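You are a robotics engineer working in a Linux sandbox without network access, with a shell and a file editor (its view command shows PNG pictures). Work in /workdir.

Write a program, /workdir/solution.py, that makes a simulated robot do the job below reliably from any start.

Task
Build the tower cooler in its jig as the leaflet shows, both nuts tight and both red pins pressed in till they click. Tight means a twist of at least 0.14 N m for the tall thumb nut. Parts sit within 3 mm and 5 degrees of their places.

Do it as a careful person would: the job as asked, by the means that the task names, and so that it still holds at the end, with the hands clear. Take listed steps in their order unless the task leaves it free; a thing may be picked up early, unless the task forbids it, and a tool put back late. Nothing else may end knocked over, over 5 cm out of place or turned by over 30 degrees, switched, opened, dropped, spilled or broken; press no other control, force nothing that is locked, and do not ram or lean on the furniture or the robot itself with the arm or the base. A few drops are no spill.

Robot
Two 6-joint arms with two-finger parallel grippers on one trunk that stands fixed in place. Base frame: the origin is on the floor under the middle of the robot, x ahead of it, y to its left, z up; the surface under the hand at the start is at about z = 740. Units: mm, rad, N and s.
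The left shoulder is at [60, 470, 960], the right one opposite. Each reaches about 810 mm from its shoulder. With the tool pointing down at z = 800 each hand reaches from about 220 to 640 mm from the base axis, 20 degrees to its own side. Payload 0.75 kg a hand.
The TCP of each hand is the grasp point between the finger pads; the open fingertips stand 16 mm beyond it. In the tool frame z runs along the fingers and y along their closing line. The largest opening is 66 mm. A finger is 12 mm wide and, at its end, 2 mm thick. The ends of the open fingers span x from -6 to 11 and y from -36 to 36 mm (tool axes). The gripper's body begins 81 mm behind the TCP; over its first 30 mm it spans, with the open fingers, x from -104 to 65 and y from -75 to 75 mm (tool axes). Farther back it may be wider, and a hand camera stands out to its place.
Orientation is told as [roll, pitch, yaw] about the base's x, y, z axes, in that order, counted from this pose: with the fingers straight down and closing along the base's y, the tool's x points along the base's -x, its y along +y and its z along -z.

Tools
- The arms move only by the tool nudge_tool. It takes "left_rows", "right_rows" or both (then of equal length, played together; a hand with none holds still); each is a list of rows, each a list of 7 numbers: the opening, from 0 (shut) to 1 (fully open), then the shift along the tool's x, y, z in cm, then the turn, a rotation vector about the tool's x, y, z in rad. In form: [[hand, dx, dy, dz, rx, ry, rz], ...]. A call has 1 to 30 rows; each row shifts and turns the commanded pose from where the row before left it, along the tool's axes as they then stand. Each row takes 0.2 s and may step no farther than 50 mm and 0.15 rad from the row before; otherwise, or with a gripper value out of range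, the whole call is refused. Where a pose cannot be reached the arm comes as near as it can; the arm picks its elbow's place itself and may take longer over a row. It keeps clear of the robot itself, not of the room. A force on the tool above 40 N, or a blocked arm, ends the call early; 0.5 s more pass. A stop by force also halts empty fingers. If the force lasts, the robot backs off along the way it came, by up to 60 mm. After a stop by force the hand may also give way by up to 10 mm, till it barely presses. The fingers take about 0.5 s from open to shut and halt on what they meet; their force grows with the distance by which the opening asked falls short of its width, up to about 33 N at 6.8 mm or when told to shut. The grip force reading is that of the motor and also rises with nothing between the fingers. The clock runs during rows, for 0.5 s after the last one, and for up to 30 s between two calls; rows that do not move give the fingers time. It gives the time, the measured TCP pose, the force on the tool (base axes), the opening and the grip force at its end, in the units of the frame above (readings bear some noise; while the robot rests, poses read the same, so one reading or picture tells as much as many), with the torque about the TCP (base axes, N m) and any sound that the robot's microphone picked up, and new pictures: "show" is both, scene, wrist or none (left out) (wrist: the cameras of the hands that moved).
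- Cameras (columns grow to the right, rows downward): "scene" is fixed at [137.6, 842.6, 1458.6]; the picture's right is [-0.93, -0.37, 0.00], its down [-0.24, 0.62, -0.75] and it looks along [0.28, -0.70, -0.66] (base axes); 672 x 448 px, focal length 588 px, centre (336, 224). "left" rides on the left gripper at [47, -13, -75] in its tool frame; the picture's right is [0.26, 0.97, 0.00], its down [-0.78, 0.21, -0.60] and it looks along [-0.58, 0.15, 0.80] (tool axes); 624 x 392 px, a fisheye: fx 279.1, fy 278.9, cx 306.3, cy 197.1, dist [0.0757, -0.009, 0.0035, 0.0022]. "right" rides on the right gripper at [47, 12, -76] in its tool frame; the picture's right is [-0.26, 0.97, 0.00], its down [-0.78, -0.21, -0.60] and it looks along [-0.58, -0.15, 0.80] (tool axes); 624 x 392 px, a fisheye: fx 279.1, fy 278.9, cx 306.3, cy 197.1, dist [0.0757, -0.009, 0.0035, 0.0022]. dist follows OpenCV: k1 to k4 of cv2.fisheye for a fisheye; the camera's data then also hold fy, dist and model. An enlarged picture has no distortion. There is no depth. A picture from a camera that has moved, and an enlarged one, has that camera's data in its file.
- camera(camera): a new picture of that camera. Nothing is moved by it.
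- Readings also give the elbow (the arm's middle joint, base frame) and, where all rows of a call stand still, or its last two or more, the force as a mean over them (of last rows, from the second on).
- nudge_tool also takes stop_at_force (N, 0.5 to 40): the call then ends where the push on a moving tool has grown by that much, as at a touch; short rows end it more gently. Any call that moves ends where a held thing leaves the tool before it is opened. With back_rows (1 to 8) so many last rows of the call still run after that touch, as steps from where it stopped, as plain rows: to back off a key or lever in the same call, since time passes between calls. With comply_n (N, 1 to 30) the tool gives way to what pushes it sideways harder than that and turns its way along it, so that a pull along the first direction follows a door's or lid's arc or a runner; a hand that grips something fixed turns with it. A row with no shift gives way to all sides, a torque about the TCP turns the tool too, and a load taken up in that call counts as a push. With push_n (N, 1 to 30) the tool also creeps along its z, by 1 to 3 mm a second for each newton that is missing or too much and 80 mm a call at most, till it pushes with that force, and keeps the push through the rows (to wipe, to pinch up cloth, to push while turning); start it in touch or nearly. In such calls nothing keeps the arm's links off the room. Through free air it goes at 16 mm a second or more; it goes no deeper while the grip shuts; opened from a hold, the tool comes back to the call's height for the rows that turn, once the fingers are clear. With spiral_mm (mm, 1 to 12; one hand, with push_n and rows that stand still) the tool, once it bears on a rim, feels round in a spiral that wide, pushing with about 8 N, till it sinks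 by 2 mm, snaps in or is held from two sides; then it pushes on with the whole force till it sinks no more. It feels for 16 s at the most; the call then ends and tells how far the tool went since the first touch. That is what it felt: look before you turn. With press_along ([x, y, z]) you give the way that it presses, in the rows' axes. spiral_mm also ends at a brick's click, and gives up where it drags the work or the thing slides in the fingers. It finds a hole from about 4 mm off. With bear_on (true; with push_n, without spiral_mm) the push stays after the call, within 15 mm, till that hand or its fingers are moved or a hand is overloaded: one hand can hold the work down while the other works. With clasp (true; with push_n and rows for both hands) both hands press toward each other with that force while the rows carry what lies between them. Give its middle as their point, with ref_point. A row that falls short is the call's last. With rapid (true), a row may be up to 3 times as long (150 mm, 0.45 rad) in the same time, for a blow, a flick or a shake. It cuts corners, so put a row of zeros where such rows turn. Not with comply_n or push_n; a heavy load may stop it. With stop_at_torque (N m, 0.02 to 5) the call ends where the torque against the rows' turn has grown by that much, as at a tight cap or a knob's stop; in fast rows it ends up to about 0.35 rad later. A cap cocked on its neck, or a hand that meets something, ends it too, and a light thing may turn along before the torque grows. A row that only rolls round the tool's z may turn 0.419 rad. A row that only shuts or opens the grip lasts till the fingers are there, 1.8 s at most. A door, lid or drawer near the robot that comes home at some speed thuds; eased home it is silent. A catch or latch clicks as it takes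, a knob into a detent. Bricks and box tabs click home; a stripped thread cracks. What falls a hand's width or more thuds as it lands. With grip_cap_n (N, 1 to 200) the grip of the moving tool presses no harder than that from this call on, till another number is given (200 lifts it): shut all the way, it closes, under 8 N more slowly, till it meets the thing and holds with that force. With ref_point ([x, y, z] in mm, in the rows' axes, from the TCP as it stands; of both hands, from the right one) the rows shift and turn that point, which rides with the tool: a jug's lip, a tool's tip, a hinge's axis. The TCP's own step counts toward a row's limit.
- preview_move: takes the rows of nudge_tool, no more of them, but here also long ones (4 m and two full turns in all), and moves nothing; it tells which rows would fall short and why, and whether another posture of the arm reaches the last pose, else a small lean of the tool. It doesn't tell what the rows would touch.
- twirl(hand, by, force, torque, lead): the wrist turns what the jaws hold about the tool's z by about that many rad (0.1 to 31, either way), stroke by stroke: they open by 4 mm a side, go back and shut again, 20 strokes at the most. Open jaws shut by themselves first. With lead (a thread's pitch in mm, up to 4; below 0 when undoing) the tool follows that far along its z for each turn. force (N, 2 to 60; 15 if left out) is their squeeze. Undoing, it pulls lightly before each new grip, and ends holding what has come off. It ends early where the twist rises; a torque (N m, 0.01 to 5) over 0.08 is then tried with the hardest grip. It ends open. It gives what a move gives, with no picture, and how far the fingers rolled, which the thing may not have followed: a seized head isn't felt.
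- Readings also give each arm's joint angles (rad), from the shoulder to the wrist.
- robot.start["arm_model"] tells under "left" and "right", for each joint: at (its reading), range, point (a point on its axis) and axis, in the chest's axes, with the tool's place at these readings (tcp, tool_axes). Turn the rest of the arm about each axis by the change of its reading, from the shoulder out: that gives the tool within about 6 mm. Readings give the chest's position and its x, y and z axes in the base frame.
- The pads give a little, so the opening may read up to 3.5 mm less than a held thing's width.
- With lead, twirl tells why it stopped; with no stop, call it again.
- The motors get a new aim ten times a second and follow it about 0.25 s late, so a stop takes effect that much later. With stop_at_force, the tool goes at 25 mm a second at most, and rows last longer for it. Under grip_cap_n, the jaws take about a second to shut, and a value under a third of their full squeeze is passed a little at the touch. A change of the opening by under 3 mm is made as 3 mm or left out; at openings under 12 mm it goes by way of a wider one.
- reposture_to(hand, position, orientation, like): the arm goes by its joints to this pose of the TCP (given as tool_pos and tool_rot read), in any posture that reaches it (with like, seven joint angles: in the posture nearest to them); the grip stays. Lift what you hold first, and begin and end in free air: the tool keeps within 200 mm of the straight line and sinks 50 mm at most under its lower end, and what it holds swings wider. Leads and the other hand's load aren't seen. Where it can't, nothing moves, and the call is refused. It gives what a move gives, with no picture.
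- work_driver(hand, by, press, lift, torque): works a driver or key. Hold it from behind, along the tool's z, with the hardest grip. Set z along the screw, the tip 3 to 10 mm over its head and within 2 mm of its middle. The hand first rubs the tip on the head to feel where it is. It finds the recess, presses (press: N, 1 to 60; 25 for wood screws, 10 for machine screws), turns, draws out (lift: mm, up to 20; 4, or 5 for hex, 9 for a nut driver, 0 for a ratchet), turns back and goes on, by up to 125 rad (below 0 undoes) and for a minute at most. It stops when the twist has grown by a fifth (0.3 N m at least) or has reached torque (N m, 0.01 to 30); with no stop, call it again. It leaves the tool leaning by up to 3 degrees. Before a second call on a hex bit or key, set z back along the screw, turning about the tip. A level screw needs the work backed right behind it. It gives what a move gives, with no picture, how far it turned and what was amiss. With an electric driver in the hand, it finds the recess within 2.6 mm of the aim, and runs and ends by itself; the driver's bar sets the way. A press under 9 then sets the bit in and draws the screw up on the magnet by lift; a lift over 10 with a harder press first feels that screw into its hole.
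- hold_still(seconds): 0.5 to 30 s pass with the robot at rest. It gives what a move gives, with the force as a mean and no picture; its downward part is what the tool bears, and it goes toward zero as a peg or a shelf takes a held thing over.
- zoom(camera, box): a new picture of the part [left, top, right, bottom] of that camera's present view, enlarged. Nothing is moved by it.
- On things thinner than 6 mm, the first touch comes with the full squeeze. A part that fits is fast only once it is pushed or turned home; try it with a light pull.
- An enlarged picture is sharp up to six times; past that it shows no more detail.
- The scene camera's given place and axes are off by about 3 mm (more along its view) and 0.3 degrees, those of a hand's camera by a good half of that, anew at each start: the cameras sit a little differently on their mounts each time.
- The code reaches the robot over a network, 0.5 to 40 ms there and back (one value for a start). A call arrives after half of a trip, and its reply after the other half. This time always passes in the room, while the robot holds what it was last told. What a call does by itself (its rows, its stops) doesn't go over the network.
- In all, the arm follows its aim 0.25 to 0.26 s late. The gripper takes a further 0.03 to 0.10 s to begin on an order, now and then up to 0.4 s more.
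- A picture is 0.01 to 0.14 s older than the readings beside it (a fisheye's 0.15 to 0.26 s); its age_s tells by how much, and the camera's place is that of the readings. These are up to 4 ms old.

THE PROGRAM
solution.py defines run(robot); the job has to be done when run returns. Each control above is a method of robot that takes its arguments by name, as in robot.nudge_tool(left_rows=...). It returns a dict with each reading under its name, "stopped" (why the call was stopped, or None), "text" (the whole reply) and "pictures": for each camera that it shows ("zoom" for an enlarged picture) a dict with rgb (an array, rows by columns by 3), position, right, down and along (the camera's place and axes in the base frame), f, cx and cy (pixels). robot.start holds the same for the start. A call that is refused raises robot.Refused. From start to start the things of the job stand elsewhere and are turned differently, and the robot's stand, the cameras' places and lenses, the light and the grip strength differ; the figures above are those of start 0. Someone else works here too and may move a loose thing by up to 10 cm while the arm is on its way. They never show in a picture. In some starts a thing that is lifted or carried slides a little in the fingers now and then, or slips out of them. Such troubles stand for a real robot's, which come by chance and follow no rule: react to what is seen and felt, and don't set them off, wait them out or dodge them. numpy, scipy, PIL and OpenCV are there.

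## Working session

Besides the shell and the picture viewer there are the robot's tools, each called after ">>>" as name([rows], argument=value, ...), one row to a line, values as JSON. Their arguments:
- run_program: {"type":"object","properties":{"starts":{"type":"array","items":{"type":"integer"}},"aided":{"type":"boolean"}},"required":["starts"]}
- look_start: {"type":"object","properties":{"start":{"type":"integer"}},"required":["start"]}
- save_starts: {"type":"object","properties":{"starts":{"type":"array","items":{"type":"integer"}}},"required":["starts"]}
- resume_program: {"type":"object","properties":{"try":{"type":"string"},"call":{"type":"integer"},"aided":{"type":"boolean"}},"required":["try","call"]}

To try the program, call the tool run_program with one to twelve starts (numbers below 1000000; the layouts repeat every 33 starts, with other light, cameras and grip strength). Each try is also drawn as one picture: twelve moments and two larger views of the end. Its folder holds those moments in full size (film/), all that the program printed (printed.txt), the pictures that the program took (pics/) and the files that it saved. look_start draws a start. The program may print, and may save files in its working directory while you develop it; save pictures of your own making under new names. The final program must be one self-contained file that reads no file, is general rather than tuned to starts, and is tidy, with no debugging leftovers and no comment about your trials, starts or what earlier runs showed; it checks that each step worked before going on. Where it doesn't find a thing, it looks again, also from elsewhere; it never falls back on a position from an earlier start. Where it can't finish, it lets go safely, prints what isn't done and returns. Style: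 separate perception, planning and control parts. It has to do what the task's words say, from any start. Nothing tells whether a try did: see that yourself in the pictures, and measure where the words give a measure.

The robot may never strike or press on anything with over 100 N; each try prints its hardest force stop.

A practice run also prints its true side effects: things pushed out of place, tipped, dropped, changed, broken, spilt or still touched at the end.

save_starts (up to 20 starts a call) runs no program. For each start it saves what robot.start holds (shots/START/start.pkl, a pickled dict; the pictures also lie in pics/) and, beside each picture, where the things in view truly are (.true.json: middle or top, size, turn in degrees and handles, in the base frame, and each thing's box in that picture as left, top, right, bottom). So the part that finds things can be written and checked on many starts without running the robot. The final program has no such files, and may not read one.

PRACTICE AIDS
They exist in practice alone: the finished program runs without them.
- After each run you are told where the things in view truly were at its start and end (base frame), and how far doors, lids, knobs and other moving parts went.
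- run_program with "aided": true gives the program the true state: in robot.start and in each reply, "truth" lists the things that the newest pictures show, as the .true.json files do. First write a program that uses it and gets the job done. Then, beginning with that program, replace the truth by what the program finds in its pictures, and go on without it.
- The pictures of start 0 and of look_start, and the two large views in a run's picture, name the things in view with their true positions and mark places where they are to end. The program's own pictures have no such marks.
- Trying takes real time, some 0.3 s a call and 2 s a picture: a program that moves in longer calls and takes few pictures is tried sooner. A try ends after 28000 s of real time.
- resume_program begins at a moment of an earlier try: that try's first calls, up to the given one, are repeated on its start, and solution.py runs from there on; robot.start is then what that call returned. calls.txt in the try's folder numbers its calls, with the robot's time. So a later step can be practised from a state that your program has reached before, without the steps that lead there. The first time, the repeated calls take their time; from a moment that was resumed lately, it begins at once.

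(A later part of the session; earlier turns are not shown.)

```bash
cd /workdir; cat src/i_handle.py src/j_fasten.py src/e_y_tower.py
```

```text
# =====================================================================================
# Control: taking, moving and seating parts
# =====================================================================================

class Misplaced(Mishap):
    """A thing is not where it was thought to be."""

    def __init__(self, thing):
        super().__init__(f"the {thing.kind} is not where it was")
        self.thing = thing


class Handler:
    def __init__(self, scout, planner, tower):
        self.scout, self.planner, self.tower, self.world, self.jig = scout, planner, tower, scout.world, tower.jig

    def see_closely(self, arm, thing):
        """Measure a thing anew from where the hand is."""
        world, view = self.world, arm.look(thing.middle(), max(thing.shape.radius + 22, 60 * (thing.parent is self.jig)))
        if thing.parent is self.jig:
            self.tower.see(view, thing)
        elif thing.parent:
            world.observe(view, thing.parent)
        before = thing.where()
        kind, fit = thing.kind, world.match(view, thing) if thing.parent else match_lying(world, view, thing)
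        if fit.score >= 0.35:
            world.accept(view, thing, fit)
        debug("pick fit", thing.kind, round(fit.score, 2), fit.samples, show(gap(before, thing.where())))
        debug_view(world, view, "pick")
        if fit.score < 0.35 and thing not in self.tower.parts.values():
            raise Misplaced(thing)
        if kind in PLATES:
            sort_plates(world, [Finder(world, view)])
            if thing.kind is not kind:
                raise Mishap(f"what looked like the {kind} is the {thing.kind}")

    def rise_clear(self, arm, least=20):
        """Go straight up till the hand and its load are free of all things."""
        room, chain, T = Room(self.world, floor=TABLE - 20), arm.chain, arm.chain.pose(arm.planned())
        rise = next((height for height in range(least, 130, 5) if room.clearance(
            chain, chain.joints(shift(z=height) @ T), arm.hand.width, 8, arm.hand.load) > 7), least + 40)
        arm.line(shift(z=rise) @ T, 60)

    def pick(self, arm, thing, grip):
        world, hand, chain = self.world, arm.hand, arm.chain
        room, T = Room(world, [thing]), thing.where() @ grip.T
        before = chain.joints(T @ shift(z=-Planner.BACK_OFF))
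        gap_mm = next((g for g in (8, 6.5) if room.clearance(chain, chain.joints(T), grip.width + 2 * g) > 3), Planner.PICK_GAP)
        opening = min(grip.width + 2 * gap_mm, FULL_OPENING)
        wide_view = grip.width < 20 and thing.parent is None and room.clearance(chain, before, FULL_OPENING) > 7
        arm.opening = FULL_OPENING if wide_view else opening
        arm.travel(Room(world), before)
        self.see_closely(arm, thing)
        T, arm.opening = thing.where() @ grip.T, opening
        arm.line(T @ shift(z=-28))
        free = arm.ease(T @ shift(z=-20))
        for back in (12, 5, 0, 0, 0, 0):
            if arm.ease(T @ shift(z=-back)) > free + 4.5 or not back and norm((hand.where() - T)[:2, 3]) < 1.5:
                break
        slid = gap(T, hand.where()) * (1, 0, 1, 0, 1, 0)
        arm.set_opening(0)
        debug("gripped", hand.width, arm.reply[arm.name + "_grasp_force"], show(gap(T, hand.where())))
        if not -min(5, grip.width / 3) < hand.width - grip.width < 3:
            arm.set_opening(max(opening, hand.width + 8))
            arm.line(T @ shift(z=-Planner.BACK_OFF))
            raise Misplaced(thing)
        thing.T = inv(grip.T @ step(slid))
        world.put(thing, thing.T, play_in_grip(thing, (1.5, 0.8, 1.5), (1.5, 3, 2)), hand)
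        self.rise_clear(arm)

    def hold_for(self, holds):
        """The best of the part's poses for the grip that it is held in, or None."""
        index = holds.cheapest()
        return index and holds.parts[index[0], index[2]]

    def release(self, arm):
        arm.set_opening(arm.hand.width + 2 * Planner.RELEASE_GAP + 2)

    def lay_down(self, arm, thing, poses):
        """Put the held part on the table or into the rack, at the best of these poses."""
        world, hand = self.world, arm.hand
        see_load(world, arm.look(thing.middle(), thing.shape.radius + 20), thing)
        W = self.hold_for(self.planner.laying(Room(world), hand, thing.kind, poses, [Grip(inv(thing.T), hand.width, 0)]))
        if W is None:
            raise Mishap(f"the {thing.kind} cannot be put down as it is held")
        arm.travel(Room(world), arm.chain.joints(shift(z=45 if thing.kind is PIPE else 25) @ W @ inv(thing.T)), 1)
        rack = world.all(RACK)[0]
        slot = inv(rack.T) @ W
        if thing.kind is PIPE:
            world.observe(arm.look(rack.middle(), 90), rack)
            W = rack.T @ slot
        T = W @ inv(thing.T)
        free = [arm.ease(shift(z=height) @ T) for height in ((40, 35, 28, 21, 14) if thing.kind is PIPE else (15,))][0]
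        for height in (7, 1, -3, -6):
            if arm.ease(shift(z=height) @ T, height > 0) > free + 2:
                break
        W = shift(*(thing.where() - W)[:2, 3]) @ W
        self.release(arm)
        world.put(thing, *((slot, 4 * PIPE_IN_SLOT, rack) if thing.kind is PIPE else (W, on_table(W, 2, 3))))
        arm.line(shift(z=30) @ hand.where(), 80, rest=1)

    def touch(self, hand, thing, T):
        """Bring the shut fingertips down on the thing; T is the tool's pose as the thing is thought to lie."""
        arm, on_thing = self.scout.call(hand), inv(thing.where()) @ T
        arm.opening = 30.0
        arm.travel(Room(self.world), arm.chain.joints(shift(z=30) @ T))
        self.see_closely(arm, thing)
        T, arm.opening = pose(T[:3, :3], (thing.where() @ on_thing)[:3, 3]), 0.0
        free = np.median([arm.ease(shift(z=height) @ T, height < 14) for height in (20, 14, 9, 5)])
        for height in (2, -1, -4, -7):
            if arm.ease(shift(z=height) @ T, height > 0) > free + 2.5:
                break
        return arm, T

    def drag(self, thing):
        """Draw a thing that no grip reaches nearer, with the fingertips on its top."""
        plan = self.planner.drag(thing, False) or self.planner.drag(thing, True)
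        if plan is None:
            raise Stuck(f"the {thing.kind} is out of reach")
        hand, T, pull = plan
        debug("DRAG", thing.kind, thing.middle(), hand.name, pull, np.degrees(lean_of(T)))
        arm, _ = self.touch(hand, thing, T)
        start = hand.where()
        arm.wipe(pull, 4)
        debug("wiped", (hand.where() - start)[:3, 3], arm.force())
        self.world.put(thing, shift(*(hand.where() - start)[:2, 3]) @ thing.T, on_table(thing.T, 5, 10))
        arm.line(shift(z=35) @ hand.where(), 60)
        self.scout.find_again(thing)

    def poke(self, seat, pushes):
        """Push the seat's part down with the shut fingertips, harder each time, till it clicks."""
        thing, room = self.tower.parts[seat], Room(self.world, [self.tower.parts[seat]])
        pokes = [(*best_poke(room, hand, thing.top_spots()[:1], (30 * UP, -4 * UP), 36), hand) for hand in self.world.hands]
        _, T, hand = min(pokes, key=lambda poke: poke[0] + 0.3 * self.scout.arm_of(poke[2]).parked)
        if T is None:
            raise Mishap(f"the {thing.kind} cannot be pushed down")
        debug("poke", hand.name, np.degrees(lean_of(T)))
        arm, T = self.touch(hand, thing, T)
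        for push in pushes:
            if not arm.clicks:
                T[2, 3] = hand.where()[2, 3]
                arm.press([T] * 3, [-push * UP] * 3)
                debug("pushed", push, hand.where()[:3, 3] - thing.top_spots()[0], arm.force(), arm.clicks)
        arm.line(shift(z=35) @ T, 60)
        arm.set_opening(30)

    def line_up(self, arm, thing, seat):
        """Bring the held part over its seat and measure both; gives the twin of the seat's pose that it faces."""
        world, hand, chain = self.world, arm.hand, arm.chain
        W = self.hold_for(self.planner.seating(Room(world), hand, seat, self.jig.T @ seat.T, [Grip(inv(thing.T), hand.width, 0)]))
        if W is None:
            raise Mishap(f"the {thing.kind} cannot be seated as it is held")
        target = inv(self.jig.T) @ W
        T = self.jig.T @ shift(seat.aside, 0, seat.entry + 28) @ target @ inv(thing.T)
        if thing.kind in PLATES:
            beside = shift(*(-40 * unit(T[:3, 0] * (1, 1, 0)))) @ T
            T = beside if np.isfinite(chain.strain(beside)) else T
        arm.travel(Room(world), chain.joints(T))
        self.measure(arm, thing, seat)
        return target

    def measure(self, arm, thing, seat):
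        """Measure the held part and the tower in one picture; gives how far the seat's mouth is off its place."""
        seat_middle = carry(self.jig.T @ seat.T, (0, 0, seat.entry / 2))
        view = arm.look((thing.middle() + seat_middle) / 2, max(thing.shape.radius + 15, 60))
        see_load(self.world, view, thing)
        self.tower.see(view)
        bias = self.tower.bias(view, seat)
        debug_view(self.world, view, "over")
        return bias

    def insert(self, arm, thing, seat, target, wider):
        """Lower the held part into its seat till it meets something or may be let go; gives whether it is in."""
        def tool(height, x=0.0, y=0.0, yaw=0.0):
            return self.jig.T @ shift(x, y, height) @ target @ pose(rot_z(yaw)) @ inv(thing.T)

        def offset():
            found = (inv(self.jig.T) @ thing.where() - target)[:3, 3]
            debug("  at", found, np.degrees(gap(self.jig.T @ target, thing.where())[3:]), arm.force(), arm.hand.width)
            return found

        def rub(height, size, push):
            turn = np.linspace(0, 4 * np.pi, 13)
            ways = np.c_[np.cos(turn), np.sin(turn), rad(0.5) * np.sin(1.5 * turn)] * size * np.abs(np.sin(turn / 4))[:, None] ** 0.5
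            arm.press([tool(height, *way) for way in ways], [np.r_[0.2 * way[:2], -push] for way in ways])
            debug("rubbed", size)

        chain, room = arm.chain, Room(self.world)
        lowest = next((h for h in np.arange(0, seat.short, 2.0)
                       if room.clearance(chain, chain.joints(tool(h)), arm.hand.width + 8, 3) > 1.5), seat.short)
        arm.line(tool(seat.entry + 23), 80)
        free = [arm.ease(tool(seat.entry + 17)), arm.ease(tool(seat.entry + 12))]
        target = shift(*self.measure(arm, thing, seat)) @ target
        free.append(arm.ease(tool(seat.entry + 8)))
        for aim in seat.entry + np.array([5, 4, 3.2, 2.4, 1.6]):
            free.append(arm.ease(tool(aim)))
            now = offset()
            if norm(now[:2]) < 0.9 or now[2] < seat.entry + 1.2:
                break
        now, free, rubs, push = now[2], np.median(free), 0, 0.0
        while aim > -9 and now > lowest + (2.2 if push > 2.5 else 1 if lowest else -5):
            aim -= min(4.5 if now > seat.entry - 6 or now < 16 else 8, max(now - lowest, 3))
            push = arm.ease(tool(aim), push < 1.5) - free
            now = before = offset()[2]
            if push > 3 and now > lowest + 2.2 or now - aim > 12:
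                if rubs < 2:
                    rubs += 1
                    rub(now, 1 + rubs + wider, 2 + rubs)
                    now, push = offset()[2], arm.force()[2] - free
                    aim = now - max(push, 1.5)
                if now > before - 1 and rubs == 2:
                    break
        if not -3.5 < now - lowest < min(3.5, 0.55 * seat.entry):
            return False
        if thing.kind.round:
            self.measure(arm, thing, seat)
        return norm(offset()[:2]) < 4.5

    def seat_part(self, arm, thing, seat):
        target = self.line_up(arm, thing, seat)
        for wider in (0, 0.5, 1):
            if self.insert(arm, thing, seat, target, wider):
                self.release(arm)
                self.tower.enter(seat, thing, target)
                arm.line(shift(z=35) @ arm.hand.where(), 80, rest=1)
                return
            arm.line(self.jig.T @ shift(z=seat.entry + 30) @ target @ inv(thing.T), 60)
        arm.hand.shunned.append(self.jig.T @ target @ inv(thing.T))
        raise Mishap(f"the {thing.kind} would not go into its seat")

    def inspect(self, seat, height=0.0):
        """Whether the seat's part is this high over its home; in doubt, it is looked at from elsewhere too."""
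        tower, scout, thing = self.tower, self.scout, self.tower.parts[seat]
        arm, other = sorted(scout.arms, key=lambda arm: arm.parked)
        middle, radius, earlier = thing.middle(), max(thing.shape.radius + 20, 70), [arm.hand.where()]
        seen = carry(inv(arm.hand.where() @ arm.hand.mount.T), middle)
        if norm(seen) < min(260, 1.6 * seen[2]) and tower.locate(arm.look(middle, radius), seat, height) and tower.sits(seat, height):
            return True
        for hand in (arm.hand, arm.hand, other.hand, other.hand):
            view = scout.visit(hand, middle, 200, radius + 20, earlier)
            earlier.append(hand.where())
            if view and tower.locate(view, seat, height):
                return tower.sits(seat, height)
        raise Misplaced(tower.parts.pop(seat))


# =====================================================================================
# Control: turning the nuts and pressing the pins
# =====================================================================================

BEARING, FREE_RUNNING = 0.15, 0.07


def is_tight(twists):
    """Whether two sweeps have shown the 0.14 N m asked for and the wrist's friction; at first more is tried for."""
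    return len(twists) > 1 and sorted(twists)[-2] >= max(0.17, 0.24 - 0.006 * len(twists))


def wring(arm, T, span):
    """Turn the nut at T: by long strokes till it bears, then by sweeps of a few degrees, in which
    the pads do not creep and the twist (N m) can be read. Gives whether it became tight."""
    def squeeze_and_roll(opening, angle, **options):
        stopped = arm.roll(opening, angle, **options)["stopped"]
        debug("wrung", round(turned / 6.283, 2), round(np.degrees(angle)), round(arm.twist(), 3), arm.hand.width, arm.reply[arm.name + "_grasp_force"], arm.force(), bool(stopped))
        if arm.hand.width < NUT_HEAD - 9:
            arm.roll(wide, 0.0)
            raise Mishap("the fingers have missed the nut")
        return BEARING if stopped else arm.twist()

    wide, turned, twists, doubt = NUT_HEAD + 6, 0.0, [], 0
    arm.poise(T)
    for dry in range(8):
        arm.roll(wide, (-1) ** dry * min(span / 2, rad(20)))
        if arm.centre(T) < 1.5 and dry > 1:
            break
    while not is_tight(twists) and turned < 11 * 2 * np.pi and len(twists) < 40:
        start = rad((-12, 0, -6)[len(twists) % 3]) if doubt else -span / 2
        arm.roll(wide, start)
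        arm.centre(T @ shift(z=1.5 * (len(twists) > 12)))
        if doubt:
            twists.append(max(squeeze_and_roll(0.0, start + angle) for angle in rad([4, 8, 12])))
            doubt = 2 if twists[-1] > FREE_RUNNING else doubt - 1
        else:
            twist = squeeze_and_roll(NUT_HEAD - 4.5 if turned < 2 * np.pi else 0.0, span / 2, stop_at_torque=BEARING)
            turned, doubt = turned + span, int(twist > 0.1 or arm.hand.width < NUT_HEAD - 3 or turned > 7.5 * 2 * np.pi)
    arm.roll(wide, 0.0)
    debug("twists", np.round(twists, 2))
    return is_tight(twists)


def screw_down(handler, seat):
    """Tighten the nut that stands on its stud."""
    world, jig, nut = handler.world, handler.jig, handler.tower.parts[seat]
    hand, tools = best_stroke(world, nut, (jig.T @ seat.home)[:3, 3])
    if hand is None:
        raise Stuck("there is no room to turn a nut")
    span = rad(5) * (len(tools) - 1)
    middle, arm = inv(jig.T) @ tools[0] @ pose(rot_z(span / 2)), handler.scout.call(hand)
    debug("screw", hand.name, np.degrees(span), np.degrees(lean_of(middle)))
    arm.opening = NUT_HEAD + 6
    arm.travel(Room(world), arm.chain.joints(jig.T @ middle @ shift(z=-38)))
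    handler.see_closely(arm, nut)
    middle = shift(*np.clip((nut.T - nut.home)[:2, 3], -1, 1)) @ middle
    for back in (26, 18, 11, 6, 2, 0):
        arm.ease(jig.T @ middle @ shift(z=-back), back < 18)
    tight = wring(arm, jig.T @ middle, min(span, rad(120)))
    arm.line(hand.where() @ shift(z=-35), 60)
    arm.line(shift(z=10) @ hand.where(), 60, rest=1)
    if not tight:
        raise Mishap("the nut has not become tight")


def press_home(handler, seat):
    """Press the pin that stands in its hole till it clicks."""
    if not any(arm.clicks for arm in handler.scout.arms):
        handler.poke(seat, (8, 14, 20, 25, 29, 33))
    if not any(arm.clicks for arm in handler.scout.arms):
        raise Mishap("the pin has not clicked")


# =====================================================================================
# Perception: the tower so far, and the part in the hand
# =====================================================================================

class Tower:
    """The jig and the parts that have been put into it, by their seats."""

    def __init__(self, world):
        self.world, self.jig, self.parts = world, world.all(JIG)[0], {}

    def enter(self, seat, thing, target):
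        """Note that the thing has been let go at this twin of the seat's pose."""
        self.parts[seat], thing.home = thing, seat.home @ inv(seat.T) @ target
        self.settle(seat, seat.travel)

    def settle(self, seat, height=0.0):
        """Take the seat's part to be in its place, but for the play that it has there."""
        thing = self.parts[seat]
        play = PIPE_IN_SLOT if thing.kind is PIPE else spread((0.5, 0.5, 0.2), (0.3, 0.3, 0.6))
        self.world.put(thing, shift(z=height) @ thing.home, play, self.jig)

    def see(self, view, apart=None):
        """Fit the jig together with all that is built in it."""
        whole, parts = Shape().add(JIG.shape, pose()), [thing for thing in self.parts.values() if thing is not apart]
        for thing in parts:
            whole.add(thing.shape, thing.T)
        fit = self.world.observe(view, self.jig, 0.3, shape=whole.done(1000), apart=parts)
        debug("jig fit", round(fit.score, 2), fit.samples, self.jig.T[:3, 3])

    def bias(self, view, seat):
        """How far the parts that guide into the seat stand off their places, at its mouth."""
        shifts = []
        for guide in (thing for thing in self.parts.values() if thing.kind is seat.guide):
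            self.world.loosen(guide, spread(0.1, (0.1, 0.4, 0.2)) if guide.kind is PIPE else spread((0.3, 0.3, 0), (0, 0, 0.2)))
            fit = self.world.observe(view, guide, 0.5)
            shifts.append(carry(guide.T @ inv(guide.home), seat.mouth) - seat.mouth)
            debug("  guide", round(fit.score, 2), fit.samples, shifts[-1])
        return np.clip(np.mean(shifts or [np.zeros(3)], axis=0), -1.5, 1.5) * (1, 1, 0)

    def locate(self, view, seat, expected):
        """Fit the seat's part at the expected height over its home, or wherever else it shows better; gives whether it is seen."""
        world, thing = self.world, self.parts[seat]

        def place(height):
            doubt = spread((0.8, 0.8, 1.2), 2.0) if height == expected else spread((1.5, 1.5, 2), 4)
            return world.put(thing, shift(z=height) @ thing.home, doubt, self.jig)

        self.see(view, thing)
        heights = [expected, *np.arange(0.01, seat.travel + seat.entry + 3, 3)]
        place(max(heights, key=lambda height: world.match(view, place(height)).score + 0.06 * (height == expected)))
        fit = world.observe(view, thing, 0.42)
        debug("seated fit", round(fit.score, 2), fit.samples, show(gap(thing.home, thing.T)))
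        debug_view(world, view, "seated")
        return fit.score >= 0.42 and gap(thing.home, thing.T)[2] > -4.5

    def in_line(self, seat):
        """Whether the seat's part stands upright in its guides, at whatever height."""
        off = gap(self.parts[seat].home, self.parts[seat].T)
        return norm(off[:2]) < 2.8 and norm(off[3:5]) < rad(7)

    def sits(self, seat, height=0.0):
        """Whether the seat's part is at this height over its home."""
        thing = self.parts[seat]
        off = gap(shift(z=height) @ thing.home, thing.T)
        return norm(off[:2]) < 2.5 and -3.5 < off[2] < 2.5 and norm(off[3:]) < rad(4)


def play_in_grip(thing, shift_mm, turn_deg):
    """The covariance of a held part from its play about the pads, told in the tool's axes."""
    axes = adjoint(inv(thing.T) @ shift(z=FINGER_TIP - 5))
    return axes @ spread(np.array(shift_mm), np.array(turn_deg)) @ axes.T


def see_load(world, view, thing):
    """Fit the held part, which may have slid, swung or rolled in the fingers."""
    world.loosen(thing, play_in_grip(thing, (0.7, 0.1, 0.7), (0.4, 1.5, 0.4)))
    before = thing.T
    changes = [inv(thing.T) @ turn_about((0, 0, FINGER_TIP - 5), (0, swing, roll)) @ thing.T
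               for swing in range(-24, 25, 6) for roll in ((0, -6, 6) if thing.kind is PIPE else (0,))]
    fit = world.match_widely(view, thing, play_in_grip(thing, (3, 0.3, 3), (1.5, 9, 4)), changes, 0.7)
    if fit.score > 0.3:
        world.accept(view, thing, fit)
    debug("load fit", round(fit.score, 2), fit.samples, show(gap(inv(before), inv(thing.T))))


def match_lying(world, view, thing):
    """Fit a part on the table, which may have been nudged, and may lie tipped or on the edge of something."""
    world.loosen(thing, on_table(thing.T, 2.5, 6 if thing.kind.round else 2.5, 0))
    middle, axes = thing.shape.middle, adjoint(shift(*thing.shape.middle))
    ways = [rot_z(side)[:, 0] @ thing.T[:3, :3] for side in rad(np.arange(0, 360, 45))]
    return world.match_widely(view, thing, axes @ spread(2, 7) @ axes.T, [turn_about(middle, 10 * way) for way in ways], 0.55)
```

```bash
cd /workdir; echo /workdir/runs/022_start7/ck_17.pkl > resume.txt; grep CHECKPOINT runs/022_start7/log.txt | tail -3
```

```text
[740 923] CHECKPOINT 15 call 740 cpu 42 wall 1113
[767 952] CHECKPOINT 16 call 767 cpu 44 wall 1170
[793 980] CHECKPOINT 17 call 793 cpu 45 wall 1229
```

>>> resume_program(try="022_start7", call=793)

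```text
start 7: the program ran to its end; ended at 1076 s after 86 calls; force stops 0; side effects: none; picture: runs/023_start7/film.png
truly, at the start (base frame, mm): grooved base middle [341.0, -130.0, 755.0], turned -88.0 degrees; u-shaped heat pipe middle [443.0, -200.0, 799.0], turned -90.0 degrees; u-shaped heat pipe middle [481.0, -200.0, 799.0], turned -90.0 degrees; u-shaped heat pipe middle [517.0, -200.0, 799.0], turned -90.0 degrees; clamp bridge middle [304.0, -193.0, 758.0], turned -83.0 degrees; copper fin pack middle [514.0, 349.0, 744.0], turned -83.0 degrees; copper fin pack middle [388.0, 117.0, 744.0], turned 20.0 degrees; aluminium fin pack middle [242.0, 165.0, 744.0], turned -56.0 degrees; aluminium fin pack middle [234.0, 30.0, 744.0], turned -61.0 degrees; aluminium fin pack middle [343.0, 407.0, 744.0], turned -18.0 degrees; aluminium fin pack middle [413.0, 231.0, 744.0], turned 37.0 degrees; aluminium fin pack middle [275.0, 289.0, 744.0], turned -152.0 degrees; top cover middle [535.0, 195.0, 748.0], turned 103.0 degrees; clip-on fan middle [363.0, -493.0, 781.0], turned 65.0 degrees; clip-on fan middle [673.0, -373.0, 781.0], turned -29.0 degrees; tall thumb nut middle [427.0, -332.0, 751.0], turned 121.0 degrees
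truly, at the end (base frame, mm): grooved base middle [410.0, 0.0, 763.0], turned 89.0 degrees; u-shaped heat pipe middle [394.0, 0.0, 811.0], turned -90.0 degrees; u-shaped heat pipe middle [410.0, 0.0, 811.0], turned -90.0 degrees; u-shaped heat pipe middle [426.0, 0.0, 811.0], turned -90.0 degrees; clamp bridge middle [410.0, 0.0, 770.0], turned 90.0 degrees; copper fin pack middle [410.0, -1.0, 801.0], turned -90.0 degrees; copper fin pack middle [410.0, -1.0, 792.0], turned 90.0 degrees; aluminium fin pack middle [410.0, 0.0, 835.0], turned 90.0 degrees; aluminium fin pack middle [409.0, 0.0, 844.0], turned -90.0 degrees; aluminium fin pack middle [409.0, 0.0, 809.0], turned 90.0 degrees; aluminium fin pack middle [410.0, -1.0, 818.0], turned 90.0 degrees; aluminium fin pack middle [409.0, -1.0, 826.0], turned -90.0 degrees; top cover middle [410.0, -1.0, 856.0], turned 90.0 degrees; clip-on fan middle [434.0, -1.0, 837.0], turned 90.0 degrees; clip-on fan middle [385.0, -1.0, 837.0], turned -90.0 degrees; tall thumb nut middle [354.0, 1.0, 784.0], turned 136.0 degrees
```

```bash
cd /workdir; cat runs/023_start7/printed.txt; grep -v "eased\|  at\|centre" runs/023_start7/log.txt | cut -c1-170
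```

```text
[793 0] RESUMED 2
[793 0] CHECKPOINT 17 call 793 cpu 2 wall 1113
[794 0] jig fit 0.61 149 [404.86   1.31 740.13]
[794 0] seated fit 0.75 403 [ 0.5  0.2 -1.9  0.1  0.3  0.4]
[794 0] MOVE red pin [ 300.29 -297.7   746.94] right direct 5.5 lean 45.0 45.0
[796 985] pick fit red pin 0.75 227 [ 0.   0.4  1.4 -0.3 -0.   0. ]
[802 990] gripped 11.9 32.5 [ 0.1  1.9  0.8 -0.3  0.  -0.4]
[805 996] load fit 0.84 55 [-0.4  0.3 -1.1  0.  -0.3  0.4]
[805 996] jig fit 0.42 59 [404.72   1.25 740.13]
[805 996]   guide 0.81 450 [-0.13 -0.33 -1.46]
[809 999] load fit 0.88 58 [ 0.1  0.1 -0.1  0.  -1.2 -0.6]
[809 999] jig fit 0.46 66 [404.73   1.24 740.13]
[809 999]   guide 0.8 452 [-0.06 -0.25 -1.51]
[815 1006] rubbed 2
[817 1007] load fit 0.81 43 [-0.3 -0.1  0.1 -0.   1.4 -0.1]
[817 1007] jig fit 0.42 72 [404.77   1.22 740.13]
[817 1007]   guide 0.8 442 [-0.87 -0.22 -1.32]
[820 1010] jig fit 0.46 93 [404.76   1.23 740.12]
[820 1010] seated fit 0.88 92 [-0.4 -0.8  3.3 -0.7 -1.7 -0.2]
[820 1010] poke right 11.999999999999988
[822 1013] jig fit 0.51 138 [404.75   1.21 740.13]
[822 1013] pick fit red pin 0.8 118 [-0.1  0.4 -0.1  0.4  0.4 -0.4]
[830 1020] pushed 8 [-1.01 -1.06 14.34] [ 2.2  3.1 10.7] 0
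[831 1022] pushed 14 [-1.49 -1.87 14.06] [ 0.4  1.9 12.9] 0
[832 1023] EXTRA nudge_tool {'heard': 'snap'}
[832 1023] pushed 20 [-3.68 -3.81 10.67] [ 3.   3.5 15.8] 1
[835 1025] jig fit 0.52 181 [404.75   1.19 740.12]
[835 1025] seated fit 0.84 96 [-0.3 -0.1 -0.3  2.1 -2.8  1.4]
[836 1025] CHECKPOINT 18 call 836 cpu 6 wall 1242
[837 1025] jig fit 0.58 149 [404.71   1.17 740.12]
[837 1025] seated fit 0.63 500 [-0.3  0.1 -1.8  0.   1.5 -0. ]
[837 1025] MOVE red pin [ 321.94 -401.01  746.95] right direct 8.5 lean 25.0 65.0
[839 1032] pick fit red pin 0.79 236 [ 0.   0.6  0.2  0.8 -0.  -0. ]
[845 1037] gripped 11.9 32.8 [ 0.  -1.5 -0.   0.4  0.2  0. ]
[848 1042] load fit 0.81 62 [ 0.3  0.2 -0.6  0.2 -2.3 -0.9]
[848 1042] jig fit 0.39 33 [404.67   1.16 740.12]
[848 1042]   guide 0.72 380 [-0.89 -0.4  -1.18]
[852 1045] load fit 0.74 82 [-0.9 -0.  -0.5 -0.1 -0.6  0.1]
[852 1045] jig fit 0.43 53 [404.62   1.26 740.11]
[852 1045]   guide 0.76 500 [-0.6  -0.41 -1.16]
[858 1052] rubbed 2
[859 1052] widely 0.69 0.85
[859 1052] load fit 0.85 29 [-0.9  0.3 -0.8 -0.3  7.6 -0.4]
[859 1052] jig fit 0.27 58 [404.62   1.27 740.12]
[859 1052]   guide 0.76 500 [-0.17 -0.6  -1.13]
[862 1055] jig fit 0.45 49 [404.66   1.27 740.12]
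[862 1055] seated fit 0.87 92 [ 0.1  0.2  3.4 -0.6 -2.6 -0.1]
[862 1055] poke right 7.999999999999981
[864 1060] jig fit 0.47 246 [404.7    1.27 740.12]
[864 1060] pick fit red pin 0.79 115 [-0.1 -0.2  0.1  0.1  0.5  0.1]
[872 1067] pushed 8 [-4.36 -0.49 13.74] [-2.5 -2.   6.3] 0
[873 1068] pushed 14 [-4.36 -0.79 12.34] [-1.5 -1.4  9.1] 0
[874 1069] EXTRA nudge_tool {'heard': 'snap'}
[874 1069] pushed 20 [-4.07 -0.89 10.75] [ 2.2  2.8 17.4] 1
[877 1072] jig fit 0.46 267 [404.7    1.29 740.12]
[877 1072] seated fit 0.78 96 [-0.4 -0.1  0.2 -3.2  0.  -0.6]
[878 1072] CHECKPOINT 19 call 878 cpu 9 wall 1362
```

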